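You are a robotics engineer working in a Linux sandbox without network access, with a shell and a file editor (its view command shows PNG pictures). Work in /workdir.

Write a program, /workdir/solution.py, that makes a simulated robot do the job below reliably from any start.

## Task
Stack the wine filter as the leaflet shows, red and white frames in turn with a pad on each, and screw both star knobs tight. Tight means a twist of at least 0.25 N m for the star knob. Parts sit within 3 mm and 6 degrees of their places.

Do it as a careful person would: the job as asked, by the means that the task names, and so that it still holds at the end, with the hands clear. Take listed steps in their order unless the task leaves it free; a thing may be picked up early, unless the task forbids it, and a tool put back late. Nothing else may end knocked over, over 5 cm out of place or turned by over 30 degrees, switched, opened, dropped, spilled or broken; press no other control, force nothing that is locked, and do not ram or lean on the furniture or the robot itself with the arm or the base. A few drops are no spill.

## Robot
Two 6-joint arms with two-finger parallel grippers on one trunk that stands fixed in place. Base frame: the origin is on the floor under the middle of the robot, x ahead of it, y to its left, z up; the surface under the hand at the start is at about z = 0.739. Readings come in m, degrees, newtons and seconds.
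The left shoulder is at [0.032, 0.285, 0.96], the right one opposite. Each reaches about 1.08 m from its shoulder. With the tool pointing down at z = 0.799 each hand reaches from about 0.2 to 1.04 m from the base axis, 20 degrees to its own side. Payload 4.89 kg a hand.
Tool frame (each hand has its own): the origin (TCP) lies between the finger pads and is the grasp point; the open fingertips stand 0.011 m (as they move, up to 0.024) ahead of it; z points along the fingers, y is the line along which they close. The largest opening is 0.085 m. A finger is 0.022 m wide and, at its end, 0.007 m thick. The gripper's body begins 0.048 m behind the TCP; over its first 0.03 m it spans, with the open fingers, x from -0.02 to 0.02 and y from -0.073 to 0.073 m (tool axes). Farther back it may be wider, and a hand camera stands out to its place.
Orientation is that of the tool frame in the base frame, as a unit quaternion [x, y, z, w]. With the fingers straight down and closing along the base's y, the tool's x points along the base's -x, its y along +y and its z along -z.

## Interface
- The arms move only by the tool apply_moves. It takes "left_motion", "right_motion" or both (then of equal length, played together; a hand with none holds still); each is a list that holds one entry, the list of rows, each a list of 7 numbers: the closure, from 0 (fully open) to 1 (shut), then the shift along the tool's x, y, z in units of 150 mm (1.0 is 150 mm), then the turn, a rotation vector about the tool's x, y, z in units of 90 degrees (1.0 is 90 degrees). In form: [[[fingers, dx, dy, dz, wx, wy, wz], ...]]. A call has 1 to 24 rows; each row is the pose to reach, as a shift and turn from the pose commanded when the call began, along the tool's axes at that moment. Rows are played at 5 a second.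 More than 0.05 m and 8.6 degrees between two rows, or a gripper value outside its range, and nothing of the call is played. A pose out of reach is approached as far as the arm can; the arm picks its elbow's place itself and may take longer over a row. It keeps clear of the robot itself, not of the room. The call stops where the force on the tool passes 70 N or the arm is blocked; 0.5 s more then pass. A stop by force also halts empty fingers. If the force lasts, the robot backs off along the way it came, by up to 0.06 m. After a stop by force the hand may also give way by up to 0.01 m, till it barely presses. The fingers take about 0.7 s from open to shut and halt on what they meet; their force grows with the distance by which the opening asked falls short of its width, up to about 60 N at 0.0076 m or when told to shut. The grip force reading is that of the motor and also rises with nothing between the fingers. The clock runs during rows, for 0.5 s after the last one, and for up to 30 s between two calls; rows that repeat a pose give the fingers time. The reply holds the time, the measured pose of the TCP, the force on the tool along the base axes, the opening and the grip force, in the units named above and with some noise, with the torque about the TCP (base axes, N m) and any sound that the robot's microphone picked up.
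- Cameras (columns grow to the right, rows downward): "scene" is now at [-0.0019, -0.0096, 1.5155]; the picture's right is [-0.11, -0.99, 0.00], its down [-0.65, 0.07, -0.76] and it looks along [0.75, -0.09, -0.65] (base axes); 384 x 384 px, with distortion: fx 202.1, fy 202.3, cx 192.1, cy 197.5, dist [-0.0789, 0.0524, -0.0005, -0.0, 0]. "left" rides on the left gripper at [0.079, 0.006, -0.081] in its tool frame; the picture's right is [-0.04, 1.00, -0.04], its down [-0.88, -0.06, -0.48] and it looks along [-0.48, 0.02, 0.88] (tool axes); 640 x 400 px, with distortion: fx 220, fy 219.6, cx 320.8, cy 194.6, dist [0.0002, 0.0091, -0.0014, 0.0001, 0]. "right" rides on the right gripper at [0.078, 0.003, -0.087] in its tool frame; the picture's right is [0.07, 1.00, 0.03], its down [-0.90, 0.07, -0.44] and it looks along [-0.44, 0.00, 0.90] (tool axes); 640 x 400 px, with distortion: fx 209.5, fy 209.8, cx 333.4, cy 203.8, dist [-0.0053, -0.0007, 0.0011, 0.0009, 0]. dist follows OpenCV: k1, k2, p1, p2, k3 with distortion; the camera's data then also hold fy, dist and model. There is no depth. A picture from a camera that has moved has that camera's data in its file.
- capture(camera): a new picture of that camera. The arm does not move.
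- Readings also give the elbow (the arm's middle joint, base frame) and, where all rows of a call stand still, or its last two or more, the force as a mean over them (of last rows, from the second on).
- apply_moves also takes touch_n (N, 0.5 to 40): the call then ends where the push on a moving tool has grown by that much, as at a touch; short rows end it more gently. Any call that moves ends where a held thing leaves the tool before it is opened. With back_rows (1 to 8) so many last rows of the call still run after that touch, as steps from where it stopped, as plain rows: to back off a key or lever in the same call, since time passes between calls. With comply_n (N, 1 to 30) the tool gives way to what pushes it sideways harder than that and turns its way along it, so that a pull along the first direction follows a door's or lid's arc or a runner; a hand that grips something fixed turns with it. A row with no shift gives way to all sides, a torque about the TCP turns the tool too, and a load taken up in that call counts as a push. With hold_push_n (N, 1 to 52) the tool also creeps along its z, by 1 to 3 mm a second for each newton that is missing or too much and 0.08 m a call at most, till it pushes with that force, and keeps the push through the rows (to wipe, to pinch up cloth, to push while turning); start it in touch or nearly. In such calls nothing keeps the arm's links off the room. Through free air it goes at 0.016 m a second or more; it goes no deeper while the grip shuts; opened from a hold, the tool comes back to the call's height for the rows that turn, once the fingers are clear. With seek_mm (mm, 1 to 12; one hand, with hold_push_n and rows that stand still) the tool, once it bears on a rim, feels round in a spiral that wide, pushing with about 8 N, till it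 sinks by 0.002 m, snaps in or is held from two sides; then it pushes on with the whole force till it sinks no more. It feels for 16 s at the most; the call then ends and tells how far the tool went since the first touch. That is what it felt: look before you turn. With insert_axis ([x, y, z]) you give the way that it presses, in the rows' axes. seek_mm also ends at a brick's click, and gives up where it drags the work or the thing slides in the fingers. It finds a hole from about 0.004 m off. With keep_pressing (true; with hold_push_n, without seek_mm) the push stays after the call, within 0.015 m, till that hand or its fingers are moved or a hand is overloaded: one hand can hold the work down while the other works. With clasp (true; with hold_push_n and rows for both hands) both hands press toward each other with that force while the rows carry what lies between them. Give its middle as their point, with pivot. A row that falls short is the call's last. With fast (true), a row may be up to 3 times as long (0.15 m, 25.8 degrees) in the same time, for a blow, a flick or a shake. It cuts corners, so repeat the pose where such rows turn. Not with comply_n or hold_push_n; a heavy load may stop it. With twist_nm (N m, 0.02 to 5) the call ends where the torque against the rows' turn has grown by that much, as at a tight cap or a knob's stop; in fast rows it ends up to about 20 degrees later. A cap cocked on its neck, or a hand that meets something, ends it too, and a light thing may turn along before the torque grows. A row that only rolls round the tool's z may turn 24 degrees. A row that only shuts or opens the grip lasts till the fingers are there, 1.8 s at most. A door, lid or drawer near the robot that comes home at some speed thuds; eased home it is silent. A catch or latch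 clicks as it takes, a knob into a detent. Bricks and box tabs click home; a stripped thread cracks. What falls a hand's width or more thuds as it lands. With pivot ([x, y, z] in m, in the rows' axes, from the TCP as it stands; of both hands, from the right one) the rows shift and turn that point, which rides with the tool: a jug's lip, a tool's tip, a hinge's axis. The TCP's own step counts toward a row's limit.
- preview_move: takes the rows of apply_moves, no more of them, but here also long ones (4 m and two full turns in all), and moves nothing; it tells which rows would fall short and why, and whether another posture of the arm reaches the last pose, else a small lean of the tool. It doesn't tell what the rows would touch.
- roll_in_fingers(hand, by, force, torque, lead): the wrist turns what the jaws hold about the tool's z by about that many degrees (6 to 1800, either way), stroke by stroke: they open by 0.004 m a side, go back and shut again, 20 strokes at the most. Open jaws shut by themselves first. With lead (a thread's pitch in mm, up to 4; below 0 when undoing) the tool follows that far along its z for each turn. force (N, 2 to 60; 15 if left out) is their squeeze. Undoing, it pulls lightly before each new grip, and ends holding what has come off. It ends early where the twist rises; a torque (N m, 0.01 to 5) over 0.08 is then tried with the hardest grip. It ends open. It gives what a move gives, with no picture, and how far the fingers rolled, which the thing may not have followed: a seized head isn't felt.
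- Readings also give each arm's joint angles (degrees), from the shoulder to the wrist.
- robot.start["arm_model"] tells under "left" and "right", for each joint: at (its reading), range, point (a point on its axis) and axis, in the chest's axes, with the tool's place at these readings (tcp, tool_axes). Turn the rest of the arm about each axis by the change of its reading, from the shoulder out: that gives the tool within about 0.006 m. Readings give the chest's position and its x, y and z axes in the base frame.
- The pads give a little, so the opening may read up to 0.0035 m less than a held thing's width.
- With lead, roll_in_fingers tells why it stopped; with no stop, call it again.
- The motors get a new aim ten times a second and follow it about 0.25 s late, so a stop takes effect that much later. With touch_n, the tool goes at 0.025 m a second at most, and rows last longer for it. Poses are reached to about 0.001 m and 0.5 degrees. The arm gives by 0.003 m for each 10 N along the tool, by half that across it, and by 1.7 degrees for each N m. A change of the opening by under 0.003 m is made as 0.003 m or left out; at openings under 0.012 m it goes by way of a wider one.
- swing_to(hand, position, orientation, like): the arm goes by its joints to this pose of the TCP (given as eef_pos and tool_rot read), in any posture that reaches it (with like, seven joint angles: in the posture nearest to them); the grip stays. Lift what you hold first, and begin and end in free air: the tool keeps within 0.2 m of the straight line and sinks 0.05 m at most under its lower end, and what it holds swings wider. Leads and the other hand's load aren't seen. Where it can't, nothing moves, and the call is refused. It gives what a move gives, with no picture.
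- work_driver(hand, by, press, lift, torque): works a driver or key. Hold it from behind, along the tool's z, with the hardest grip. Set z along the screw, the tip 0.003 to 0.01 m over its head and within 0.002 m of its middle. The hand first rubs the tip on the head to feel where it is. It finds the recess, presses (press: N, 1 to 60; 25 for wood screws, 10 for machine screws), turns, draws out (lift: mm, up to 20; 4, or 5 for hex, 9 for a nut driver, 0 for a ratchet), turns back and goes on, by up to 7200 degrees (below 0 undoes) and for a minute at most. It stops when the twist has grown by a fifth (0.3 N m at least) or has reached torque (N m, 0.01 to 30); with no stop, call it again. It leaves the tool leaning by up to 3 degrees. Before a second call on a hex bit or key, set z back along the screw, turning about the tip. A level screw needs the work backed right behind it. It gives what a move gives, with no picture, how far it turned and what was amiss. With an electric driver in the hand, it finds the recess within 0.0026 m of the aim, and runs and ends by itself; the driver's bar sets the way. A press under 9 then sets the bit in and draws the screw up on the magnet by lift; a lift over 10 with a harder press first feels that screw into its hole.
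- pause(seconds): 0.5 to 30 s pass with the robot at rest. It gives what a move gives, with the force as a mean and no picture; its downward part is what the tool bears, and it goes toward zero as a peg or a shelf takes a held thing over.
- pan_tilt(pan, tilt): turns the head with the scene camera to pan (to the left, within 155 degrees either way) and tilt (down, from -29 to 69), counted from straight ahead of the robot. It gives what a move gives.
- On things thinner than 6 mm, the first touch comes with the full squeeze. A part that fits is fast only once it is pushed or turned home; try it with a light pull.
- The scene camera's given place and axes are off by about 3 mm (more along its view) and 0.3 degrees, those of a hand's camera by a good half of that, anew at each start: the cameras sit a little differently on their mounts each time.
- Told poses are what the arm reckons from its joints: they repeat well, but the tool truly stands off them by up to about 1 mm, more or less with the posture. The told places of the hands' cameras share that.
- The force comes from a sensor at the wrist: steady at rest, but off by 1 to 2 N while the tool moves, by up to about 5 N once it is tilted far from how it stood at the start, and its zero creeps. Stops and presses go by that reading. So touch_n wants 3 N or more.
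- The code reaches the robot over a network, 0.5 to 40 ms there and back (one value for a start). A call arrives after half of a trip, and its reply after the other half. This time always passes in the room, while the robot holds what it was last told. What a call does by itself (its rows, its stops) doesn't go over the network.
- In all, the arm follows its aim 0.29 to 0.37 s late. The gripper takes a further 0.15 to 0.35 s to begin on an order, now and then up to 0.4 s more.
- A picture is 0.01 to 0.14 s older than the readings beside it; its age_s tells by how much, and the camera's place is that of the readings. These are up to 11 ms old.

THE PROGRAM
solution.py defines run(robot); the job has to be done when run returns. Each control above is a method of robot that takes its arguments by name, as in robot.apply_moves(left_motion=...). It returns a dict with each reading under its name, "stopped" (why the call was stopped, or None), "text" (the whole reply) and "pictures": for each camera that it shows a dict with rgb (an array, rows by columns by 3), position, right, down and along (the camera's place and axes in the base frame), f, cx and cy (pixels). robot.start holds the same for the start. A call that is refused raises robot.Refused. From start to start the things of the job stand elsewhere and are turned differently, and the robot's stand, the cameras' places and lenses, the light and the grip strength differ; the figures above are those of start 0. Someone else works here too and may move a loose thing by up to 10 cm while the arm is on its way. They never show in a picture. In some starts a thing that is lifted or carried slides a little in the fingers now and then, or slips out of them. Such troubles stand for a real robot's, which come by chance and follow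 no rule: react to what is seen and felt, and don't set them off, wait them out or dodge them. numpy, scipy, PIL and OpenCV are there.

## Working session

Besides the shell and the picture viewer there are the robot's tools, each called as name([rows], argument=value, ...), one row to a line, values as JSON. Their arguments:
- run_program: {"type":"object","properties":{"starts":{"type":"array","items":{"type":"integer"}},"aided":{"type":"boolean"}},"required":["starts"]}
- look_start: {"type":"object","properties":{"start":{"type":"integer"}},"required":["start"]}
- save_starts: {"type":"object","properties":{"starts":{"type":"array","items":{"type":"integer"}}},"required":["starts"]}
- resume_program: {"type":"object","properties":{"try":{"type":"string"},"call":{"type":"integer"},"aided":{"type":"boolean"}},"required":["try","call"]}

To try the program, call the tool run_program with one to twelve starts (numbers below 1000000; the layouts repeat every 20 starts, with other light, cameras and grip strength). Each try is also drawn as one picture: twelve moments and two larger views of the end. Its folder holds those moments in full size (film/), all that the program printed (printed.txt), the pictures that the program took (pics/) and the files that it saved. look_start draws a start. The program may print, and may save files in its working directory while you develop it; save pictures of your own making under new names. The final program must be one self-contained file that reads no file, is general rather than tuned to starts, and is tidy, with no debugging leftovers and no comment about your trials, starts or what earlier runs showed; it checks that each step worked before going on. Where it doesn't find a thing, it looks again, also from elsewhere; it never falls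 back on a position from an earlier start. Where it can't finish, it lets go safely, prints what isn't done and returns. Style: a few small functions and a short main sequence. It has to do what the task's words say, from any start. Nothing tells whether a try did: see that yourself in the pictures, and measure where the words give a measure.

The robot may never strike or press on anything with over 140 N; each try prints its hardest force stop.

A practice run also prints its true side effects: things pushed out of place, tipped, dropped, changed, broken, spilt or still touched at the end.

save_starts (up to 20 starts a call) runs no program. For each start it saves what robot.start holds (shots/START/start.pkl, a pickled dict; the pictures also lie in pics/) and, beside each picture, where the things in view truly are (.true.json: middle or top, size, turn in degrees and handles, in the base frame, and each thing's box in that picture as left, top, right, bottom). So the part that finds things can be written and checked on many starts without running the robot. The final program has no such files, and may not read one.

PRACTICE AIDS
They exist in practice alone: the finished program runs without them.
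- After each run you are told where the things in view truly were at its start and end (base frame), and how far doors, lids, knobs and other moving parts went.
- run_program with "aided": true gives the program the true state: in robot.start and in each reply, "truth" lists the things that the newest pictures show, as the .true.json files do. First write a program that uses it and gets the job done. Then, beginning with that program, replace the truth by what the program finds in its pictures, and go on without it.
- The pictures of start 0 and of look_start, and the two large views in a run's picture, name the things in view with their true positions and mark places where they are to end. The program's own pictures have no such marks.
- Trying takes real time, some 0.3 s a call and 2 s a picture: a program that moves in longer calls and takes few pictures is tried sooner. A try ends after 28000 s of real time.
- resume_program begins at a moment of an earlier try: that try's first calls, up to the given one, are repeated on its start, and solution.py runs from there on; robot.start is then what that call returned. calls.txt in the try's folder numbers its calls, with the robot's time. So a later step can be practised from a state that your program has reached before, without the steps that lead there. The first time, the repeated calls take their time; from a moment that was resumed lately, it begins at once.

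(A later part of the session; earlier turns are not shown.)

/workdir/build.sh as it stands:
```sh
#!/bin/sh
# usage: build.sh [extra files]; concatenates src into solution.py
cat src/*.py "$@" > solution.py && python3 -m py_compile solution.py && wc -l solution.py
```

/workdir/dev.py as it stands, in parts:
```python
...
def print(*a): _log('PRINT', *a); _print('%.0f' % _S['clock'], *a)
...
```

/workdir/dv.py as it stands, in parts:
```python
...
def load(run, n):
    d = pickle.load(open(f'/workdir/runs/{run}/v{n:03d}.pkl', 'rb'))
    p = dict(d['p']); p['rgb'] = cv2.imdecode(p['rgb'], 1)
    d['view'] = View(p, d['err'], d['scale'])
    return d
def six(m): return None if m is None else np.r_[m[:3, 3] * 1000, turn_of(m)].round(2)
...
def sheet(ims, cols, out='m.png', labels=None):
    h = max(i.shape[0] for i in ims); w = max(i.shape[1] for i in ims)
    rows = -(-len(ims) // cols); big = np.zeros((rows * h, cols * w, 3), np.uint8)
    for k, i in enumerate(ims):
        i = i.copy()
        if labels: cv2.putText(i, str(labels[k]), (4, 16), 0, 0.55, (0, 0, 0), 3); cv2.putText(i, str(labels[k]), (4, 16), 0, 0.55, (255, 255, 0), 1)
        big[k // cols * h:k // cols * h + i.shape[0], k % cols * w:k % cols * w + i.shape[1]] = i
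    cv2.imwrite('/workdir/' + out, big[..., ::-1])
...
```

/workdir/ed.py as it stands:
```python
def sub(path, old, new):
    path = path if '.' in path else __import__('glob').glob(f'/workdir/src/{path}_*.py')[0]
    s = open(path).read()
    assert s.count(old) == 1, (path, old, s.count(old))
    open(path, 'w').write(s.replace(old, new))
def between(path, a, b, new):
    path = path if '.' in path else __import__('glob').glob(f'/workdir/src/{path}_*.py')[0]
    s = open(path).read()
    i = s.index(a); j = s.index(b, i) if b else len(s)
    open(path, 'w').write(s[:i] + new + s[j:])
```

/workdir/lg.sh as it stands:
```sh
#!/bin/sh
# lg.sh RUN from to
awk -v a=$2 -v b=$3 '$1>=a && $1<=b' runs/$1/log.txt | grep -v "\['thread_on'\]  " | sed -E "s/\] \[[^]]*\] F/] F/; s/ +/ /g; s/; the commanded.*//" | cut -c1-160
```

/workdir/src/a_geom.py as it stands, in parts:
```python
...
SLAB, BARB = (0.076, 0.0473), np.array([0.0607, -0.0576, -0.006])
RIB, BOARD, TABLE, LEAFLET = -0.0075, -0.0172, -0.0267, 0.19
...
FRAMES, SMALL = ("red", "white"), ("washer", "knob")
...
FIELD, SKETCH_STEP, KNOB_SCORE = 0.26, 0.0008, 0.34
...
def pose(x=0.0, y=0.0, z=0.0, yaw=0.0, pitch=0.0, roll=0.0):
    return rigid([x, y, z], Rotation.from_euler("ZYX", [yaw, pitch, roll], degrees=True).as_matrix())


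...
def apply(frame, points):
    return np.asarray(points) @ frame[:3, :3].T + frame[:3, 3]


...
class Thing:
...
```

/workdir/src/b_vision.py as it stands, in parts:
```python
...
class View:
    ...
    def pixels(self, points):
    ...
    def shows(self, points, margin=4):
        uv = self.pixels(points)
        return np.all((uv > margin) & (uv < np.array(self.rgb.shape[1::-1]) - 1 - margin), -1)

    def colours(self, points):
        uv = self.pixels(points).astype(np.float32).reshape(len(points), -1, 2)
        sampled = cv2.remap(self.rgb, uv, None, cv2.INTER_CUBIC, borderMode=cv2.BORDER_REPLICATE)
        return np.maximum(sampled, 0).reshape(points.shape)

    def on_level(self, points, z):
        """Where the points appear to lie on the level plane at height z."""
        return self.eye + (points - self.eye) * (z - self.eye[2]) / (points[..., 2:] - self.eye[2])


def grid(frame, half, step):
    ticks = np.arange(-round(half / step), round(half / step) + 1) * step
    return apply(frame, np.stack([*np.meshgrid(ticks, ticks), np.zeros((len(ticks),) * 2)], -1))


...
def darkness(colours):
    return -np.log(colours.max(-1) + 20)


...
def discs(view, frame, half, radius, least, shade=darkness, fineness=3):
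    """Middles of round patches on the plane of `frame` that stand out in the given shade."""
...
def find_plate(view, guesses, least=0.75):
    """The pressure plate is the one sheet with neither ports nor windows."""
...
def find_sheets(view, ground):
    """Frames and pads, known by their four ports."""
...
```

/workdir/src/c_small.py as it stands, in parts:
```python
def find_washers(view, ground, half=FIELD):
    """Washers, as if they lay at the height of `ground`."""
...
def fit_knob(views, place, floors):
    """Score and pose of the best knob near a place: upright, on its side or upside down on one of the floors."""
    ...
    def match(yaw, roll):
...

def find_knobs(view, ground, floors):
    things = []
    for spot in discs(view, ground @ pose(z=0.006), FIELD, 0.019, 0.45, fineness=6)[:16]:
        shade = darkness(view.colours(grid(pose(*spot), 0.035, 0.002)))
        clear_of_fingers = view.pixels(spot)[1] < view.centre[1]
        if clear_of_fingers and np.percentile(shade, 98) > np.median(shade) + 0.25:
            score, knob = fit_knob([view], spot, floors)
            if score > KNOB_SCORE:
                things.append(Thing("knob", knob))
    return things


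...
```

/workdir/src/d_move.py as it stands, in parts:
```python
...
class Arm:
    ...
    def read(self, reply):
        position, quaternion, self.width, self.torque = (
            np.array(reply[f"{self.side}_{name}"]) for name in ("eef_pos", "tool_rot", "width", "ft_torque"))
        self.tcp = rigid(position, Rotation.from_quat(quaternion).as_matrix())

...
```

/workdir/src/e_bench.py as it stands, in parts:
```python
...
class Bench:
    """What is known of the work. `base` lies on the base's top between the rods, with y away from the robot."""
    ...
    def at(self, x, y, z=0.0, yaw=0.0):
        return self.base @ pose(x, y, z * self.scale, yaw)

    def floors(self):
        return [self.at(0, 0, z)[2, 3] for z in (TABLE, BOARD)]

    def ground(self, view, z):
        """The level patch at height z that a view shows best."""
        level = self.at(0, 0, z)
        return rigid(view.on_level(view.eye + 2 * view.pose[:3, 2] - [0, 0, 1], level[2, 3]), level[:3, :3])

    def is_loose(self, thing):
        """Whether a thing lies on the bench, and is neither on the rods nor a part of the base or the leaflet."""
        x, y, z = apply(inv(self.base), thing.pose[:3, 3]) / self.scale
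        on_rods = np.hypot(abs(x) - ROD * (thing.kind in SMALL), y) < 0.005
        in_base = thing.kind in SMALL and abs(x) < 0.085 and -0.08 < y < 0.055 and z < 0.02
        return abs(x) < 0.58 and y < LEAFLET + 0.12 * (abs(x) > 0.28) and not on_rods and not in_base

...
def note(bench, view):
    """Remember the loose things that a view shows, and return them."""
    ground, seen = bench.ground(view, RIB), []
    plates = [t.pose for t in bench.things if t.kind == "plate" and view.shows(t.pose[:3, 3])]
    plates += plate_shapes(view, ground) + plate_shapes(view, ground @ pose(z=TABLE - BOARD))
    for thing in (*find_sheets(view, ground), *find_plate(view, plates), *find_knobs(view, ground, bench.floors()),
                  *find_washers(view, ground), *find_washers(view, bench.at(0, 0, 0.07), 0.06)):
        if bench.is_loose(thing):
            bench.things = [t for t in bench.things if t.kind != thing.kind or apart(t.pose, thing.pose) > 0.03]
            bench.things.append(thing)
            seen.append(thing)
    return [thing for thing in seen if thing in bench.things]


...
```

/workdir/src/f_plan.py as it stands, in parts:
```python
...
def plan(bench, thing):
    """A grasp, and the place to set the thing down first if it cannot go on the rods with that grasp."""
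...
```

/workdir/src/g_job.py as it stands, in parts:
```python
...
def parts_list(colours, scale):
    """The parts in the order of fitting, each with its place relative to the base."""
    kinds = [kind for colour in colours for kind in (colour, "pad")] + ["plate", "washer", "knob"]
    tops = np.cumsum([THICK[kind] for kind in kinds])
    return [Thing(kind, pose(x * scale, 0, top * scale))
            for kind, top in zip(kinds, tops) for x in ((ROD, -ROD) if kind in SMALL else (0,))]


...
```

```bash
cd /workdir && grep -n "washer\|see_fitted" runs/029_start83/log.txt | tail -12 | cut -c1-200; ./lg.sh 029_start83 1240 1400 | cut -c1-190 | grep -v "straddle\|'clasp'"; ls runs/029_start83 | tail; ls runs/029_start83/film
```

```text
70: 301.3    see_fitted v38 [-0.22  0.4  -0.04 -0.06  0.04 -0.16]
86: 341.5    see_fitted v42 [-0.33  0.59 -0.02 -1.3  -0.32  0.02]
102: 376.4    see_fitted v46 [-0.1   0.1  -0.48 -0.17  0.11 -0.25]
123: 457.4    see_fitted v51 [ 0.23  0.13 -0.55 -0.1   0.01  0.24]
139: 514.2    see_fitted v55 [-0.11  0.37 -0.4  -0.03  0.15  0.16]
154: 549.1    see_fitted v60 [ 0.16  1.07 -0.91  0.23 -0.67  0.16]
155: 549.1  add> ===== 9 washer cpu 97
156: 556.2   examine v63 washer [-123.4   46.    -7.6    0.     0.     0. ] -> [-125.1   46.2   -8.4    0.     0.     0. ]
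168: 581.5    see_fitted v66 [-0.33  0.27  0.    0.    0.    0.  ]
169: 581.5  add> ===== 10 washer cpu 102
170: 587.5   examine v69 washer [131.8  43.1  -7.6   0.    0.    0. ] -> [131.9  43.3  -8.    0.    0.    0. ]
182: 613.2    see_fitted v72 [ 0.13 -0.83  0.    0.    0.    0.  ]
1240.3 clasp 0.0316
1242.1 . l ['wrench'] [ 52.8 0.2 107.1] lag [ 0.3 0.2 10.4] F [-0.3 -4.3 20.4] w 0.0316
1243.7 . l ['wrench'] [ 52.7 0.8 106.6] lag [0.2 0.8 9.9] F [-0.6 -1.5 19.1] w 0.0316 T [-0.38 0.06 0.25] yaw -168.7
1245.5 . l ['wrench'] [ 52.8 0.8 106.2] lag [0.3 0.8 9.5] F [ 0.2 -0.8 16.7] w 0.0316 T [-0.27 0.02 0.22] yaw -172.7
1247.3 . l ['wrench'] [ 53. 0.7 105.7] lag [0.4 0.7 9. ] F [ 0.8 -1.1 16.7] w 0.032 T [-0.04 -0.06 0.35] yaw -176.6
1248.4 STOP stopped in row 3 (left hand): the torque grew by the amount asked
1248.4 . l ['wrench'] TOUCH [ 53.1 0.8 105.6] lag [0. 0. 0.] F [-0.2 -1.1 1.1] w 0.032 T [-0.11 -0.17 -0.04] yaw -177.7
1249.3 . l ['wrench'] [ 53.1 0.9 105.6] lag [0. 0.1 0. ] F [-0.6 -0.3 -0.2] w 0.032
1251.1 . l ['wrench'] [ 53.1 0.9 105.6] lag [0. 0.1 0. ] F [-0.8 -1.1 -0.3] w 0.0476
1251.1 wrench 0.5
1253.9 find_barbs v92 [-0. 1.01 -0.46]
1253.9 wrench> yaw -171.1
1267.7 clasp 0.0316
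1269.5 . l ['wrench'] [-52.9 0.2 106.7] lag [-0.3 0.2 10. ] F [-3.5 -5.6 20.8] w 0.0316
1270.9 . l ['wrench'] [-53. 0.4 106.1] lag [-0.4 0.4 9.4] F [-2.8 -5.6 19.9] w 0.0313 T [-0.16 0.04 0.12] yaw -177.9
1272.3 . l ['wrench'] [-52.8 0.4 105.9] lag [-0.2 0.4 9.2] F [-3.6 -5.8 18.4] w 0.0316 T [-0.17 -0.14 0.12] yaw 177.9
1273.7 . l ['wrench'] [-52.9 0.4 105.6] lag [-0.3 0.4 8.9] F [-3.1 -4.8 18.4] w 0.0316 T [-0.18 0.04 0.15] yaw 174.3
1275.2 . l ['wrench'] [-53. 0.7 105.3] lag [-0.5 0.7 8.6] F [-2.7 -5.2 17.9] w 0.0316 T [-0.16 -0.07 0.25] yaw 170.2
1276.8 STOP stopped in row 4 (left hand): the torque grew by the amount asked
1276.8 . l ['wrench'] TOUCH [-53. 0.7 104.9] lag [0. 0. 0.] F [-0.7 -1.1 1.1] w 0.032 T [-0.01 -0.19 0.01] yaw 167.1
1277.6 . l ['wrench'] [-53. 0.7 104.9] lag [0. 0. 0.] F [-1. -0.4 0.6] w 0.032
1279.4 . l ['wrench'] [-53. 0.7 104.9] lag [0. 0. 0.] F [-1.1 -0.3 0.4] w 0.0476
1279.4 wrench 0.5
1282.5 find_barbs v93 [ 0.26 1.09 -0.62]
1282.5 wrench> yaw -171.5
1295.8 clasp 0.0316
1297.6 . l ['wrench'] [ 52.6 0.4 106.5] lag [0.1 0.4 9.8] F [-3.2 -4.6 19.7] w 0.0316
1299.0 . l ['wrench'] [ 52.7 0.6 106. ] lag [0.1 0.6 9.3] F [-2.6 -3.8 19. ] w 0.0316 T [-0.06 0.01 0.15] yaw -164.4
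1300.5 . l ['wrench'] [ 52.7 0.7 105.7] lag [0.1 0.7 9. ] F [-2.4 -0.7 16.4] w 0.0316 T [-0.17 0.03 0.29] yaw -168.1
1302.3 . l ['wrench'] [ 52.7 0.7 105.4] lag [0.1 0.7 8.7] F [-2.7 -0.8 17.1] w 0.032 T [-0.07 -0.11 0.27] yaw -172.3
1303.7 . l ['wrench'] [ 52.8 0.7 105.2] lag [0.2 0.7 8.5] F [-2.1 -1.8 16.8] w 0.032 T [ 0. -0.06 0.28] yaw -176.2
1305.5 . l ['wrench'] [ 52.9 0.8 104.8] lag [0.4 0.8 8.1] F [ 0.1 -3. 17.1] w 0.0323 T [-0.09 -0.04 0.19] yaw 179.7
1307.3 . l ['wrench'] [ 53. 0.8 104.3] lag [0.5 0.8 7.6] F [-2.5 -2.3 16.6] w 0.0323 T [-0.04 -0.12 0.25] yaw 175.9
1309.2 . l ['wrench'] [ 53. 0.8 103.9] lag [0.5 0.8 7.2] F [ 1.2 0.6 13.6] w 0.0326 T [-0.03 -0.11 0.39] yaw 171.9
1310.6 . l ['wrench'] [ 53.1 0.6 103.5] lag [0.5 0.6 6.8] F [ 0.5 -3.6 14. ] w 0.0333 T [-0.13 -0.19 0.33] yaw 167.9
1313.0 . l ['wrench'] [ 53.3 0.6 103.2] lag [0.7 0.6 6.5] F [-0.6 -4.1 13.5] w 0.0337 T [-0.2 -0.11 0.16] yaw 163.4
1314.2 . l ['wrench'] [ 53.3 0.6 103.2] lag [0.7 0.6 0. ] F [ 1.7 -0.5 0.1] w 0.0337
1316.1 . l ['wrench'] [ 52.2 0.8 103.3] lag [-0.4 0.8 0.1] F [-1.7 -0.6 0.1] w 0.0483
1316.1 wrench 0.42000000000000004
1319.3 find_barbs v94 [-0.2 0.13 0.01]
1319.3 wrench> yaw -171.9
1339.1 clasp 0.0333
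1340.9 . l ['wrench'] [-52. 0.4 106.3] lag [0.6 0.4 9.6] F [-2.5 -4.6 19.5] w 0.0333
1343.2 . l ['wrench'] [-51.5 0.6 104.5] lag [1. 0.6 7.8] F [ 0.3 -4.6 17.7] w 0.0316 T [-0.08 -0.09 -0.11] yaw 132.5
1344.6 . l ['wrench'] [-51.4 0.7 104. ] lag [1.1 0.7 7.3] F [ 0.8 -4.3 15.7] w 0.0313 T [ 0.02 -0.11 0.14] yaw 128.7
1346.0 . l ['wrench'] [-51.4 0.5 103.9] lag [1.2 0.5 7.2] F [ 0.4 -2.8 14.7] w 0.0313 T [-0.13 0.11 0.25] yaw 125.0
1347.4 . l ['wrench'] [-51.2 0.5 103.8] lag [1.3 0.5 7.1] F [-0.1 -4.1 15.8] w 0.0313 T [-0.24 -0.06 0.13] yaw 120.7
1348.8 . l ['wrench'] [-51.2 0.3 103.7] lag [1.4 0.3 7. ] F [-1.1 -4.2 16.7] w 0.0316 T [-0.33 -0.01 0.12] yaw 117.0
1350.3 . l ['wrench'] [-51.1 0.2 103.5] lag [1.5 0.2 6.8] F [ 0.9 -4. 13.8] w 0.0316 T [-0.07 -0.16 0.12] yaw 112.7
1351.7 . l ['wrench'] [-51.2 0.1 103.4] lag [1.3 0.1 6.7] F [ 0.6 -3. 15. ] w 0.0316 T [-0.12 0.11 0.08] yaw 108.9
1353.5 . l ['wrench'] [-51.2 -0. 102.6] lag [ 1.3 -0. 5.9] F [ 0.4 -2.6 13.7] w 0.0323 T [-0.11 -0.04 0.65] yaw 105.4
1354.5 . l ['wrench'] [-51.3 0. 102.5] lag [ 1.2 0. -0.1] F [1.8 0.4 1.7] w 0.0323
1357.0 . l ['wrench'] [-51.3 0. 102.5] lag [ 1.2 0. -0.1] F [-0.7 -0.5 0. ] w 0.0479
1357.0 wrench 0.67
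1357.0 PRINT The filter is stacked, and both knobs took a twist of 0.42 N m or more.
1362.0 END cpu 124
v085.pkl
v086.pkl
v087.pkl
v088.pkl
v089.pkl
v090.pkl
v091.pkl
v092.pkl
v093.pkl
v094.pkl
00_0s.png
01_43s.png
02_81s.png
03_135s.png
04_200s.png
05_287s.png
06_401s.png
07_556s.png
08_817s.png
09_1022s.png
10_1197s.png
11_1362s.png
```

```bash
cd /workdir && python3 dv.py 029_start83 base 3 2 72 84 94; ls runs/029_start83 | grep -v "^v"; python3 -c "
import cv2
a=cv2.imread('runs/029_start83/film/11_1362s.png'); print(a.shape)"
```

```text
calls.txt
film
film.png
log.txt
pics
printed.txt
solution.py
(400, 640, 3)
```

View /workdir/m.png

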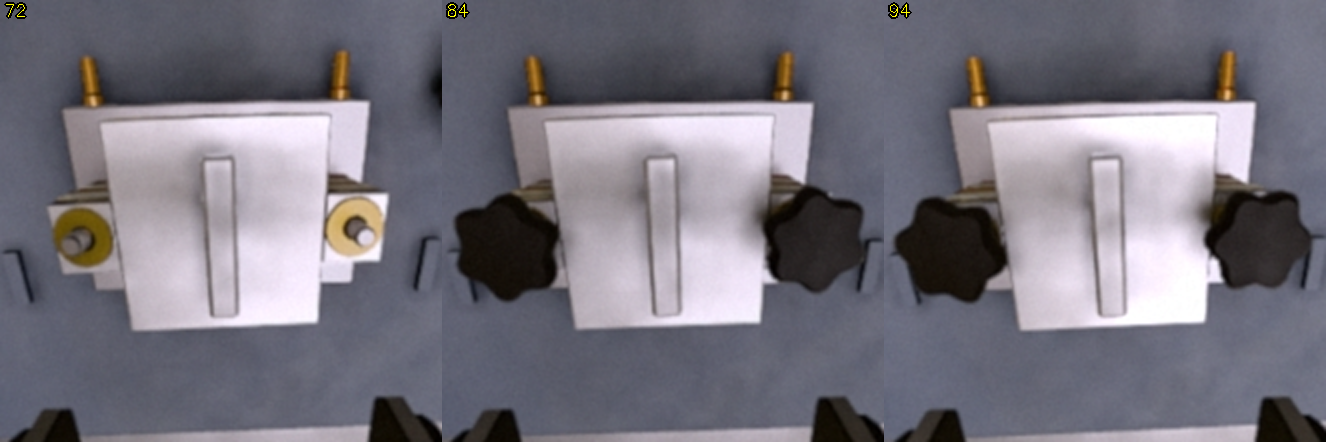

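```bash
cd /workdir && cat > t30.py <<'EOF'
from dv import *
class R: start=pickle.load(open('shots/0/start.pkl','rb'))
b=Bench(R()); b.main,b.helper=b.helper,b.main
d=load('029_start78',175); b.base=d['base']; b.scale=d['scale']
for n in (173,174,175,207,208,209):
    v=load('029_start78',n)['view']
    for t in find_knobs(v,b.ground(v,RIB),b.floors()):
        print(n, six(inv(b.base)@t.pose), b.is_loose(t))
EOF
python3 t30.py
```

```text
173 [  8.78 -81.06   1.34   0.     0.    97.11] False
207 [  7.03 -80.99   1.34   0.     0.    95.11] False
```

```bash
cd /workdir && grep -n "def discs" -A22 src/b_vision.py; grep -n "KNOB_SCORE" src/*.py | head -2; cat >> t30.py <<'EOF'
true=apply(b.base,[0.0075,-0.081,0.0013])
for n in [173,174,175]+list(range(202,229)):
    v=load('029_start78',n)['view']
    if not v.shows(true): continue
    g=b.ground(v,RIB)
    sp=discs(v,g@pose(z=0.006),FIELD,0.019,0.45,fineness=6)
    ds=[norm((s-true)[:2]) for s in sp]
    k=int(np.argmin(ds)) if len(ds) else -1
    print(n, v.pixels(true).round(), len(sp), k, round(ds[k]*1000,1) if k>=0 else None, fit_knob([v],true,b.floors())[0])
EOF
python3 t30.py
```

```text
69:def discs(view, frame, half, radius, least, shade=darkness, fineness=3):
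70-    """Middles of round patches on the plane of `frame` that stand out in the given shade."""
71-    points = grid(frame, half + 1.6 * radius, radius / fineness)
72-    reach = norm(grid(pose(), 1.6 * radius, radius / fineness), axis=-1) / radius
73-    window = (reach <= 1.6) / np.sum(reach <= 1.6)
74-    model = np.clip(3 * (1 - reach), -0.5, 0.5)
75-    model -= np.sum(model * window)
76-    model /= np.sqrt(np.sum(model ** 2 * window))
77-    image = shade(view.colours(points))
78-    image -= image.mean()
79-    spread = cv2.filter2D(image ** 2, -1, window) - cv2.filter2D(image, -1, window) ** 2
80-    score = cv2.filter2D(image, -1, model * window) / np.sqrt(np.abs(spread) + 0.03 ** 2) * view.shows(points)
81-    inner = slice(len(reach) // 2, -(len(reach) // 2))
82-    return peaks(score[inner, inner], points[inner, inner], least)[0]
83-
84-
85-def edge_offsets(view, frame, edges, width):
86-    """How far along its normal each outline point has a clear edge; NaN where it has none."""
87-    steps = np.arange(-width - 0.001, width + 0.00101, 0.00025)
88-    points, normals = edges[:, 0] * view.scale, edges[:, 1]
89-    lines = points[:, None] + steps[:, None] * normals[:, None]
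90-    aside = np.cross(normals, [0, 0, 0.0008])[:, None]
91-    colours = np.mean([view.colours(apply(frame, lines + k * aside)) for k in (-1, 0, 1)], 0)
src/a_geom.py:34:FIELD, SKETCH_STEP, KNOB_SCORE = 0.26, 0.0008, 0.34
src/c_small.py:82:            if score > KNOB_SCORE:
173 [  8.78 -81.06   1.34   0.     0.    97.11] False
207 [  7.03 -80.99   1.34   0.     0.    95.11] False
173 [542. 176.] 9 0 14.9 0.44550052
174 [159. 131.] 14 12 33.3 0.34890628
175 [362. 154.] 13 2 82.3 0.49069694
202 [ 75. 296.] 4 0 206.8 0.3675473
203 [ 33. 220.] 5 3 191.2 0.36658117
207 [270.  97.] 13 12 15.5 0.4375062
208 [282. 219.] 10 3 9.6 0.43980247
209 [291. 304.] 7 0 11.9 0.44022137
210 [577. 334.] 4 2 176.5 0.33206007
211 [628. 250.] 6 2 244.2 0.3459182
215 [107. 153.] 10 0 9.6 0.44521177
217 [ 91. 264.] 5 4 98.7 0.33152807
218 [ 49. 172.] 8 7 98.7 0.4410315
223 [293. 160.] 12 9 33.9 0.47797245
224 [283. 277.] 12 0 11.4 0.39703262
225 [562. 299.] 7 2 85.2 0.3643411
226 [614. 199.] 9 8 86.7 0.44572967
```

```bash
cd /workdir && sed -n 1,68p src/b_vision.py; ls runs | awk -F_ '{print $1}' | sort | uniq -c | tail -12; for r in runs/02[3-9]*; do echo -n "$(ls $r | grep -c pkl) "; done; nproc
```

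```text
# ---------------------------------------------------------------- seeing

class View:
    """A picture, with its camera corrected by `error`: shift, turn, focal length and centre."""

    def __init__(self, picture, error, scale):
        self.picture, self.scale = picture, scale
        self.told = rigid(picture["position"], np.column_stack([picture[k] for k in ("right", "down", "along")]))
        self.rgb = np.asarray(picture["rgb"], np.float32)
        self.grain = np.median(np.abs(cv2.Laplacian(self.rgb[..., 1], -1)))
        self.correct(error)

    def correct(self, error):
        self.pose = self.told @ nudge(error)
        self.eye = self.pose[:3, 3]
        self.focal = np.array([self.picture["f"], self.picture["fy"]]) * (1 + error[6])
        self.centre = np.array([self.picture["cx"], self.picture["cy"]]) + error[7:9]

    def pixels(self, points):
        local = (points - self.eye) @ self.pose[:3, :3]
        x, y = np.moveaxis(np.clip(local[..., :2] / np.maximum(local[..., 2:], 1e-6), -2.5, 2.5), -1, 0)
        k1, k2, p1, p2, k3 = self.picture["dist"]
        r2 = np.minimum(x * x + y * y, 3.5)
        gain = 1 + r2 * (k1 + r2 * (k2 + r2 * k3))
        bent = [x * gain + 2 * p1 * x * y + p2 * (r2 + 2 * x * x), y * gain + p1 * (r2 + 2 * y * y) + 2 * p2 * x * y]
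        return np.stack(bent, -1) * self.focal + self.centre

    def shows(self, points, margin=4):
        uv = self.pixels(points)
        return np.all((uv > margin) & (uv < np.array(self.rgb.shape[1::-1]) - 1 - margin), -1)

    def colours(self, points):
        uv = self.pixels(points).astype(np.float32).reshape(len(points), -1, 2)
        sampled = cv2.remap(self.rgb, uv, None, cv2.INTER_CUBIC, borderMode=cv2.BORDER_REPLICATE)
        return np.maximum(sampled, 0).reshape(points.shape)

    def on_level(self, points, z):
        """Where the points appear to lie on the level plane at height z."""
        return self.eye + (points - self.eye) * (z - self.eye[2]) / (points[..., 2:] - self.eye[2])


def grid(frame, half, step):
    ticks = np.arange(-round(half / step), round(half / step) + 1) * step
    return apply(frame, np.stack([*np.meshgrid(ticks, ticks), np.zeros((len(ticks),) * 2)], -1))


def summit(before, top, after):
    return 0.5 * (before - after) / np.minimum(before + after - 2 * top, -1e-9)


def peaks(score, points, least):
    """Places and values of the local maxima of a score over a grid, best first."""
    tops = (score > least) & (score == ndimage.maximum_filter(score, 7))
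    j, i = np.array(np.nonzero(tops[1:-1, 1:-1])) + 1
    across = summit(score[j, i - 1], score[j, i], score[j, i + 1])[:, None] * (points[0, 1] - points[0, 0])
    along = summit(score[j - 1, i], score[j, i], score[j + 1, i])[:, None] * (points[1, 0] - points[0, 0])
    order = np.argsort(-score[j, i])
    return (points[j, i] + across + along)[order], score[j, i][order]


def darkness(colours):
    return -np.log(colours.max(-1) + 20)


def brassiness(colours):
    return 1.5 * np.log(colours[..., :2].mean(-1) + 20) - np.log(colours[..., 2] + 20)


      1 018
      4 019
      1 020
      1 021
      1 022
     12 023
      1 024
      1 025
      4 026
      4 027
      1 028
     12 029
117 112 106 115 87 95 104 119 88 94 89 88 0 3 89 97 98 84 87 99 91 91 7 229 114 107 104 95 93 113 89 89 98 90 103 2
```

```bash
cd /workdir && cat > t31.py <<'EOF'
from dv import *
import re,os
class R: start=pickle.load(open('shots/0/start.pkl','rb'))
b=Bench(R())
def tophat(c): return ndimage.white_tophat(darkness(c),17)
def hat2(c): return np.maximum(ndimage.white_tophat(darkness(c),17),0.15)
def clip(c):
    d=darkness(c); return np.maximum(d,ndimage.percentile_filter(d,70,31)) if 0 else np.maximum(d, np.percentile(d,60))
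def lin(c): return np.exp(darkness(c))*100
def sq(c): return (np.exp(darkness(c))*90)**2
shades=dict(dark=darkness,tophat=tophat,hat2=hat2,lin=lin,sq=sq)
cases=[]
for run in sorted(os.listdir('runs')):
    if not re.match('02[3-9]',run) or not os.path.exists(f'runs/{run}/log.txt'): continue
    for l in open(f'runs/{run}/log.txt'):
        m=re.search(r'examine v(\d+) knob .*-> \[(.*)\]',l)
        if m:
            p=np.array(m.group(2).split(),float)[:3]/1000
            for n in range(int(m.group(1))-2,int(m.group(1))+1): cases.append((run,n,p))
cases+=[('029_start78',n,np.array([0.0075,-0.081,0.0013])) for n in (173,174,175,207,215,218,223,226)]
res=[]
for run,n,p in cases:
    d=load(run,n); v=d['view']; b.base=d['base']; b.scale=d['scale']; true=apply(b.base,p)
    if not v.shows(true) or v.pixels(true)[1]>v.centre[1]: continue
    g=b.ground(v,RIB); row=[]
    for s in shades.values():
        sp=discs(v,g@pose(z=0.006),FIELD,0.019,0.45,s,6)[:16]
        t=v.on_level(true,g[2,3]+0.006)
        row.append(min([norm((q-t)[:2]) for q in sp],default=1)<0.015)
        row.append(sum(v.pixels(q)[1]<v.centre[1] for q in sp))
    res.append(row)
    if not all(row[::2]): print(run,n,(p*1000).round(),row[::2])
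print(len(res),list(shades),np.mean(res,0))
EOF
time python3 t31.py | sed 's/np.//g'
```

```text
023_start65 92 [  49. -126.   -8.] [True_, True_, True_, True_, False_]
023_start65 107 [-350.   47.    1.] [True_, True_, True_, False_, False_]
023_start65 110 [ 159. -210.   -8.] [True_, True_, True_, True_, False_]
023_start67 101 [-120.  -40.    1.] [True_, False_, True_, True_, True_]
023_start67 102 [-120.  -40.    1.] [False_, False_, False_, False_, False_]
023_start70 89 [ -37. -109.    1.] [True_, True_, False_, True_, False_]
023_start71 83 [135. -47.   1.] [True_, True_, True_, True_, False_]
023_start72 74 [-131.  -73.    1.] [True_, True_, True_, True_, False_]
023_start73 76 [  37. -123.   -9.] [True_, True_, True_, True_, False_]
023_start73 84 [-112.  -99.    1.] [True_, True_, True_, True_, False_]
023_start77 74 [ -40. -127.   -8.] [True_, True_, True_, True_, False_]
023_start77 82 [ 101. -128.   -8.] [True_, True_, True_, True_, False_]
026_start75 71 [150. -99.   1.] [False_, True_, True_, True_, True_]
026_start75 82 [-98. -94.   1.] [True_, True_, True_, True_, False_]
026_start92 78 [ 96. -70.   1.] [True_, True_, False_, False_, False_]
027_start75 79 [-107.  -74.    1.] [True_, True_, False_, True_, False_]
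027_start97 82 [ 100. -129.   -8.] [True_, True_, True_, True_, False_]
029_start84 80 [-117.  102.    1.] [True_, True_, True_, True_, False_]
029_start85 93 [-350.   46.    1.] [True_, True_, True_, True_, False_]
029_start85 100 [-298.  -14.    1.] [True_, True_, True_, True_, False_]
029_start88 79 [124. -69.   1.] [True_, True_, True_, True_, False_]
029_start90 80 [ -36. -110.    1.] [True_, True_, True_, True_, False_]
029_start94 89 [-108.   77.    1.] [True_, True_, True_, True_, False_]
029_start94 90 [-108.   77.    1.] [True_, True_, True_, True_, False_]
029_start78 173 [  8. -81.   1.] [False_, False_, False_, False_, False_]
029_start78 174 [  8. -81.   1.] [False_, False_, False_, False_, False_]
029_start78 175 [  8. -81.   1.] [False_, False_, False_, False_, False_]
029_start78 207 [  8. -81.   1.] [False_, True_, False_, False_, False_]
029_start78 218 [  8. -81.   1.] [False_, False_, False_, False_, False_]
029_start78 223 [  8. -81.   1.] [False_, False_, False_, False_, False_]
238 ['dark', 'tophat', 'hat2', 'lin', 'sq'] [0.97 2.71 0.97 2.21 0.96 1.82 0.96 2.37 0.88 2.  ]
real	0m18.218s
user	0m17.818s
sys	0m0.196s
```

```bash
cd /workdir && cat > t32.py <<'EOF'
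from dv import *
ims=[]
for run,n,p in [('029_start78',173,(8,-81)),('029_start78',175,(8,-81)),('029_start78',223,(8,-81)),('029_start78',218,(8,-81)),('023_start67',102,(-120,-40))]:
    d=load(run,n); v=d['view']; g=grid(d['base']@pose(p[0]/1000,p[1]/1000,0.002),0.08,0.0008)
    c=v.colours(g); dk=darkness(c)
    ims.append(np.uint8(np.clip(c,0,255)))
    print(n, dk[100,100], dk[100,140], dk[65,100])
sheet(ims,5)
EOF
python3 t32.py
```

```text
173 -4.440347 -4.036956 -4.9385495
175 -4.7726474 -4.734662 -4.837799
223 -4.574507 -4.5809603 -4.556555
218 -3.9938478 -4.755188 -4.8071632
102 -4.3116074 -4.0090046 -4.2126665
```

View /workdir/m.png

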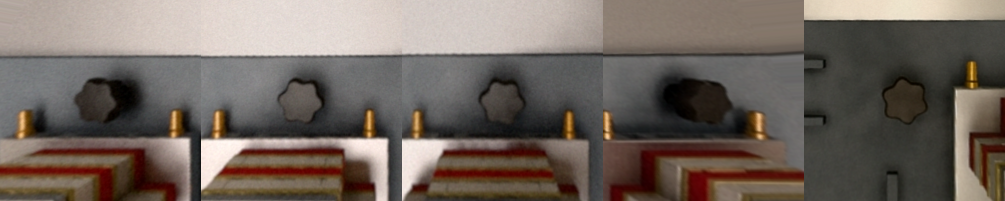

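```bash
cd /workdir && python3 - <<'EOF'
s=open('t31.py').read()
s=s.replace("shades=dict(dark=darkness,tophat=tophat,hat2=hat2,lin=lin,sq=sq)","""
def cl(k): return lambda c: ndimage.grey_closing(darkness(c),k)
def cle(k): return lambda c: cv2.morphologyEx(darkness(c),cv2.MORPH_CLOSE,cv2.getStructuringElement(cv2.MORPH_ELLIPSE,(k,k)))
def rim(k,j): return lambda c: ndimage.grey_closing(ndimage.white_tophat(darkness(c),j),k)
shades=dict(dark=darkness,c9=cl(9),c11=cl(11),e13=cle(13),r11=rim(11,3),r11b=rim(11,15))""")
open('t31.py','w').write(s)
EOF
python3 t31.py | sed 's/np.//g'
```

```text
023_start67 102 [-120.  -40.    1.] [False_, True_, True_, True_, True_, True_]
026_start75 71 [150. -99.   1.] [False_, True_, True_, True_, True_, True_]
029_start81 87 [ 199. -154.  -12.] [True_, True_, True_, True_, False_, True_]
029_start81 88 [ 199. -154.  -12.] [True_, True_, True_, True_, False_, True_]
029_start81 89 [ 199. -154.  -12.] [True_, True_, True_, True_, False_, True_]
029_start78 173 [  8. -81.   1.] [False_, True_, True_, True_, True_, True_]
029_start78 174 [  8. -81.   1.] [False_, True_, True_, True_, False_, True_]
029_start78 175 [  8. -81.   1.] [False_, True_, True_, True_, True_, True_]
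029_start78 207 [  8. -81.   1.] [False_, True_, True_, True_, True_, True_]
029_start78 215 [  8. -81.   1.] [True_, True_, True_, True_, False_, True_]
029_start78 218 [  8. -81.   1.] [False_, False_, False_, False_, False_, False_]
029_start78 223 [  8. -81.   1.] [False_, True_, True_, True_, True_, True_]
238 ['dark', 'c9', 'c11', 'e13', 'r11', 'r11b'] [0.97 2.71 1.   3.31 1.   3.5  1.   3.74 0.97 2.94 1.   3.34]
```

```bash
cd /workdir && python3 - <<'EOF'
from ed import *
sub('c','''def find_knobs(view, ground, floors):
    things = []
    for spot in discs(view, ground @ pose(z=0.006), FIELD, 0.019, 0.45, fineness=6)[:16]:''','''def filled_darkness(colours):
    """Darkness that fills dark outlines, as the top of a knob may shine as brightly as the ground."""
    return ndimage.grey_closing(darkness(colours), 9)


def find_knobs(view, ground, floors):
    things = []
    for spot in discs(view, ground @ pose(z=0.006), FIELD, 0.019, 0.45, filled_darkness, 6)[:16]:''')
sub('e','''        in_base = thing.kind in SMALL and abs(x) < 0.085 and -0.08 < y < 0.055 and z < 0.02
''','''        front = -0.08 if thing.kind == "washer" and abs(abs(x) - BARB[0]) < 0.015 else -0.052
        in_base = thing.kind in SMALL and abs(x) < 0.082 and front < y < 0.052 and z < 0.02
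''')
EOF
cat > t33.py <<'EOF'
import dv
from dv import *
import re,os,time
class R: start=pickle.load(open('shots/0/start.pkl','rb'))
b=Bench(R())
new=dv.filled_darkness
tot=np.zeros((2,3))
for run in sorted(os.listdir('runs')):
    if not re.match('029|023_start6[57]|026_start75',run) or not os.path.exists(f'runs/{run}/log.txt'): continue
    log=open(f'runs/{run}/log.txt').read()
    trues=[np.array(m.split(),float)[:3]/1000 for m in re.findall(r'examine v\d+ knob .*-> \[(.*)\]',log)]
    if run=='029_start78': trues.append(np.array([0.0075,-0.081,0.0013]))
    for s in map(int,re.findall(r'survey v(\d+)',log)):
        out=[]
        for k,sh in enumerate((darkness,new)):
            dv.filled_darkness=sh; hit=0; false=[]; t0=time.process_time()
            for n in range(s-11,s+1):
                d=load(run,n); v=d['view']; b.base=d['base']; b.scale=d['scale']
                for t in dv.find_knobs(v,b.ground(v,RIB),b.floors()):
                    if not b.is_loose(t): continue
                    p=apply(inv(b.base),t.pose[:3,3])
                    if min(norm((p-q)[:2]) for q in trues)<0.025: hit+=1
                    else: false.append(tuple(int(x) for x in p[:2]*1000))
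            out.append((hit,false)); tot[k]+=hit,len(false),time.process_time()-t0
        print(run,s,out,flush=True)
print(tot)
EOF
timeout 560 python3 t33.py
```

```text
023_start65 21 [(4, []), (6, [(-213, 62), (-222, 61), (-232, 5), (208, 64)])]
023_start65 57 [(2, [(-381, -102), (195, 63)]), (2, [(-381, -102), (-150, 35), (-225, 61), (-237, -30), (-216, 60), (204, 66), (215, 64)])]
023_start67 20 [(5, [(353, 154), (177, 154), (-33, 155)]), (8, [(137, 36), (129, 42), (-193, 50)])]
023_start67 66 [(3, [(-367, -96)]), (3, [(131, 41), (-367, -96), (-133, 38)])]
026_start75 21 [(5, [(-110, -71)]), (6, [(-225, 3), (-216, 62), (-110, -71), (139, 39), (192, 68)])]
029_start78 20 [(5, [(-264, 167), (-238, 64)]), (5, [(-134, 43), (-143, 48), (-264, 167), (-198, 0), (134, 42), (133, 45)])]
029_start78 213 [(1, [(-376, -100)]), (1, [(-377, -100)])]
029_start78 228 [(0, []), (1, [])]
029_start80 26 [(4, [(-240, 153)]), (4, [(-127, 45), (-227, 66), (127, 39), (219, 57)])]
029_start80 79 [(4, []), (4, [(128, 40)])]
029_start81 20 [(4, []), (4, [(230, 67), (230, 68), (-214, 67), (-221, 67), (218, 63), (-202, 2)])]
029_start82 20 [(6, []), (6, [(-129, 38)])]
029_start83 22 [(8, [(32, 158)]), (9, [(33, 159), (27, 122), (-220, -94)])]
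029_start84 21 [(6, []), (7, [(-36, 53), (-209, 57), (-178, 9), (-217, 55), (126, 40), (200, 62), (134, 45)])]
029_start85 21 [(3, [(-379, 129)]), (3, [(-139, 41), (-215, 57), (213, 60)])]
029_start87 20 [(5, [(354, 154), (177, 154), (-32, 156)]), (6, [(130, 38), (130, 43)])]
029_start88 20 [(5, []), (6, [(-225, 59), (226, 63)])]
029_start89 21 [(5, []), (5, [(-199, 7), (-221, 59), (-192, 9)])]
```

```bash
cd /workdir && python3 - <<'EOF'
from ed import *
sub('c','''def find_knobs(view, ground, floors):
    things = []
    for spot in discs(view, ground @ pose(z=0.006), FIELD, 0.019, 0.45, filled_darkness, 6)[:16]:
        shade = darkness(view.colours(grid(pose(*spot), 0.035, 0.002)))
        clear_of_fingers = view.pixels(spot)[1] < view.centre[1]
        if clear_of_fingers and np.percentile(shade, 98) > np.median(shade) + 0.25:''','''def find_knobs(view, ground, floors, shade):
    things = []
    for spot in discs(view, ground @ pose(z=0.006), FIELD, 0.019, 0.45, shade, 6)[:16]:
        patch = darkness(view.colours(grid(pose(*spot), 0.035, 0.002)))
        clear_of_fingers = view.pixels(spot)[1] < view.centre[1]
        if clear_of_fingers and np.percentile(patch, 98) > np.median(patch) + 0.25:''')
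sub('e','''    for thing in (*find_sheets(view, ground), *find_plate(view, plates), *find_knobs(view, ground, bench.floors()),
                  *find_washers(view, ground), *find_washers(view, bench.at(0, 0, 0.07), 0.06)):''','''    only_knobs_left = sum(part.kind == "washer" for part in bench.fitted) == 2
    knobs = find_knobs(view, ground, bench.floors(), filled_darkness if only_knobs_left else darkness)
    for thing in (*find_sheets(view, ground), *find_plate(view, plates), *knobs,
                  *find_washers(view, ground), *find_washers(view, bench.at(0, 0, 0.07), 0.06)):''')
EOF
diff -r src src_bak29; grep -n "find_knobs" dev.py
cat > t34.py <<'EOF'
from dv import *
import re,os,time
class R: start=pickle.load(open('shots/0/start.pkl','rb'))
b=Bench(R())
tot=np.zeros((2,2)); N=0
for run in sorted(os.listdir('runs')):
    if not re.match('029|023_start6[57]|026_start75',run) or not os.path.exists(f'runs/{run}/log.txt'): continue
    log=open(f'runs/{run}/log.txt').read()
    ex=[(int(n),np.array(m.split(),float)[:3]/1000) for n,m in re.findall(r'examine v(\d+) knob .*-> \[(.*)\]',log)]
    for n,p in ex:
        d=load(run,n); v=d['view']; b.base=d['base']; b.scale=d['scale']; out=[]; N+=1
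        for k,sh in enumerate((darkness,filled_darkness)):
            ps=[apply(inv(b.base),t.pose[:3,3]) for t in find_knobs(v,b.ground(v,RIB),b.floors(),sh) if b.is_loose(t)]
            hit=any(norm((p-q)[:2])<0.02 for q in ps); false=[tuple(int(x) for x in q[:2]*1000) for q in ps if min(norm((q-e[1])[:2]) for e in ex)>0.03]
            tot[k]+=hit,len(false); out.append((hit,false))
        if out[0]!=out[1] or not hit: print(run,n,out,flush=True)
print(N,tot)
# can the knob in front of the base be grasped?
b.main,b.helper=b.helper,b.main
d=load('029_start78',175); b.base=d['base']; b.scale=d['scale']; b.fitted=parts_list(2*FRAMES,b.scale)[:12]
b.bare=[b.at(x,y,TABLE) for y in (-0.21,-0.26) for x in np.linspace(-0.24,0.24,7)]
for x,y in ((7,-81),(0,-67),(30,-67),(55,-88),(0,67),(50,67),(96,0),(-96,0),(96,30)):
  row=[]
  for yaw in (0,15,30,45):
    t=Thing('knob',b.at(x/1000,y/1000,0.0013,yaw)); b.things=[t]
    try:
        g,pl=plan(b,t); row.append((g.arm.side[0],round(g.cost),pl is None))
    except Lost as e: row.append('none')
  print(x,y,row)
EOF
timeout 500 python3 t34.py
```

```text
diff -r src/c_small.py src_bak29/c_small.py
75,80c75
< def filled_darkness(colours):
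<     """Darkness that fills dark outlines, as the top of a knob may shine as brightly as the ground."""
<     return ndimage.grey_closing(darkness(colours), 9)
< 
< 
< def find_knobs(view, ground, floors, shade):
---
> def find_knobs(view, ground, floors):
82,83c77,78
<     for spot in discs(view, ground @ pose(z=0.006), FIELD, 0.019, 0.45, shade, 6)[:16]:
<         patch = darkness(view.colours(grid(pose(*spot), 0.035, 0.002)))
---
>     for spot in discs(view, ground @ pose(z=0.006), FIELD, 0.019, 0.45, fineness=6)[:16]:
>         shade = darkness(view.colours(grid(pose(*spot), 0.035, 0.002)))
85c80
<         if clear_of_fingers and np.percentile(patch, 98) > np.median(patch) + 0.25:
---
>         if clear_of_fingers and np.percentile(shade, 98) > np.median(shade) + 0.25:
diff -r src/e_bench.py src_bak29/e_bench.py
29,30c29
<         front = -0.08 if thing.kind == "washer" and abs(abs(x) - BARB[0]) < 0.015 else -0.052
<         in_base = thing.kind in SMALL and abs(x) < 0.082 and front < y < 0.052 and z < 0.02
---
>         in_base = thing.kind in SMALL and abs(x) < 0.085 and -0.08 < y < 0.055 and z < 0.02
95,97c94
<     only_knobs_left = sum(part.kind == "washer" for part in bench.fitted) == 2
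<     knobs = find_knobs(view, ground, bench.floors(), filled_darkness if only_knobs_left else darkness)
<     for thing in (*find_sheets(view, ground), *find_plate(view, plates), *knobs,
---
>     for thing in (*find_sheets(view, ground), *find_plate(view, plates), *find_knobs(view, ground, bench.floors()),
023_start67 102 [(False, []), (True, [])]
029_start82 83 [(True, [(322, -101)]), (True, [])]
44 [[43.  1.]
 [44.  0.]]
7 -81 [('r', 0, True), ('r', 1, True), ('r', 1, True), ('r', 1, True)]
0 -67 [('r', 3, True), ('r', 21, True), ('r', 1, True), ('r', 18, True)]
30 -67 [('r', 57, True), ('r', 23, True), ('r', 26, True), ('r', 22, True)]
55 -88 [('r', 0, True), ('r', 1, True), ('r', 1, True), ('r', 0, True)]
0 67 [('r', 3, True), ('r', 20, True), ('r', 8, True), ('r', 23, True)]
50 67 [('r', 66, True), ('r', 29, True), ('r', 8, True), ('r', 60, True)]
96 0 [('r', 5, True), ('r', 31, True), ('r', 52, True), ('r', 30, True)]
-96 0 [('r', 3, True), ('r', 31, True), ('r', 51, True), ('r', 29, True)]
96 30 [('r', 4, True), ('r', 4, True), ('r', 64, True), ('r', 61, True)]
```

```bash
cd /workdir && ls -ld --time-style=full-iso src_bak29 solution.py runs/029_*/printed.txt runs/028*/printed.txt runs/027*/printed.txt | awk '{print $6,substr($7,1,8),$9}'; cp -r src src_bak30; ./build.sh && python3 -m pyflakes solution.py 2>&1 | head; awk 'length>120' solution.py | wc -l; wc -l solution.py; sed -n 1,110p solution.py; grep -n "open(\|pickle\|print(" solution.py
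```

```text
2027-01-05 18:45:03 runs/027_start75/printed.txt
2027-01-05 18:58:31 runs/027_start86/printed.txt
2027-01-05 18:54:10 runs/027_start91/printed.txt
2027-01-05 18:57:36 runs/027_start97/printed.txt
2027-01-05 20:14:30 runs/028_start63/printed.txt
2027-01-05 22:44:09 runs/029_start78/printed.txt
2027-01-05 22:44:44 runs/029_start80/printed.txt
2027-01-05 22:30:43 runs/029_start81/printed.txt
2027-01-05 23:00:24 runs/029_start82/printed.txt
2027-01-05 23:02:20 runs/029_start83/printed.txt
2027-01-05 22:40:17 runs/029_start84/printed.txt
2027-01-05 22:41:55 runs/029_start85/printed.txt
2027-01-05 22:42:14 runs/029_start87/printed.txt
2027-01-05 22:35:42 runs/029_start88/printed.txt
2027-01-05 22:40:11 runs/029_start89/printed.txt
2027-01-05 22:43:08 runs/029_start90/printed.txt
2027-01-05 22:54:20 runs/029_start94/printed.txt
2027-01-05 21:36:36 solution.py
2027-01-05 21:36:42 src_bak29
1201 solution.py
python3.13: No module named pyflakes
0
1201 solution.py
"""Stack the wine filter as its leaflet shows and screw both star knobs tight.

The arm nearer to the filter base builds the stack; the other one fetches what lies out of its reach.
Poses are 4x4 matrices, in metres and degrees. A flat part has its origin in the middle of its top face,
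with x through its two holes. A knob has it in the middle of its star, with z pointing away from its hub.
"""
import itertools
from contextlib import suppress
from dataclasses import dataclass

import cv2
import numpy as np
from numpy.linalg import inv, norm
from scipy import ndimage
from scipy.optimize import least_squares
from scipy.spatial import cKDTree
from scipy.spatial.transform import Rotation

# Sizes of the kit at scale 1; its true scale is measured by the cameras.
PORT, PORT_RADIUS = 0.0347, 0.003
ROD, HOLE_RADIUS, ROD_HEIGHT, SHOULDER = 0.052, 0.0044, 0.0835, 0.0615
BODY, PLATE, EAR_END, EAR_SIDE, BAR, RIM = 0.0405, 0.0401, 0.064, 0.0132, 0.0066, 0.0292
SLAB, BARB = (0.076, 0.0473), np.array([0.0607, -0.0576, -0.006])
RIB, BOARD, TABLE, LEAFLET = -0.0075, -0.0172, -0.0267, 0.19
WASHER_RADIUS, WASHER_BORE = 0.011, 0.0046
STAR_FLAT, STAR_HALF, HUB_RADIUS, HUB_END = 0.0154, 0.0065, 0.008, 0.0185
THICK = {"red": 0.0114, "white": 0.0114, "pad": 0.0038, "plate": 0.0076, "washer": 0.0024, "knob": HUB_END}
KNOB_HEIGHT = {0: HUB_END, 90: STAR_FLAT, 180: STAR_HALF}
FRAMES, SMALL = ("red", "white"), ("washer", "knob")
NAMES = {"red": "red frame", "white": "white frame", "pad": "pad", "plate": "pressure plate", "washer": "washer",
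         "knob": "star knob"}

# Half the side of the square searched in a picture; the grid and the least score for matching a knob.
FIELD, SKETCH_STEP, KNOB_SCORE = 0.26, 0.0008, 0.34


class Stuck(Exception):
    """The job cannot go on."""


class Lost(Exception):
    """A try at one part has failed; it can be tried anew."""


# ---------------------------------------------------------------- geometry

def pose(x=0.0, y=0.0, z=0.0, yaw=0.0, pitch=0.0, roll=0.0):
    return rigid([x, y, z], Rotation.from_euler("ZYX", [yaw, pitch, roll], degrees=True).as_matrix())


def rigid(position, axes):
    matrix = np.eye(4)
    matrix[:3, :3], matrix[:3, 3] = axes, position
    return matrix


def turn(vector):
    return Rotation.from_rotvec(vector, degrees=True).as_matrix()


def turn_of(matrix):
    return Rotation.from_matrix(matrix[:3, :3]).as_rotvec(degrees=True)


def nudge(six):
    return rigid(six[:3], turn(six[3:6]))


def apply(frame, points):
    return np.asarray(points) @ frame[:3, :3].T + frame[:3, 3]


def yaw_of(vector):
    return np.degrees(np.arctan2(vector[1], vector[0]))


def tilt_of(frame):
    return np.degrees(np.arccos(np.clip(frame[2, 2], -1, 1)))


def apart(a, b):
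    return norm(a[:2, 3] - b[:2, 3])


def gap(a, b):
    """How far two poses differ, a degree counting as a millimetre."""
    return norm(a[:3, 3] - b[:3, 3]) + norm(turn_of(inv(a) @ b)) / 1000


def at_height(frame, z):
    return pose(z=z - frame[2, 3]) @ frame


def first(pair):
    return pair[0]


def outline(*segments):
    """Points and outward normals along clockwise segments of one quadrant, mirrored into all four."""
    rows = []
    for x0, y0, x1, y1 in segments:
        length = np.hypot(x1 - x0, y1 - y0)
        for t in np.linspace(0.002, length - 0.002, int(length / 0.003)) / length:
            rows.append([[x0 + t * (x1 - x0), y0 + t * (y1 - y0), 0], [(y0 - y1) / length, (x1 - x0) / length, 0]])
    return np.vstack([np.array(rows) * [x, y, 1] for x in (1, -1) for y in (1, -1)])


def circle(count):
    angles = np.arange(count) * 2 * np.pi / count
    return np.c_[np.cos(angles), np.sin(angles), np.zeros(count)]
1116:            print(f"{NAMES[part.kind]}: {mishap}")
1168:            print(f"{NAMES[knob.kind]}: {mishap}")
1194:        print(f"The filter is stacked, and both knobs took a twist of {twist:.2f} N m or more.")
1198:        print(f"Stopped: {trouble}. Not done: {', '.join(rest)}.")
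```

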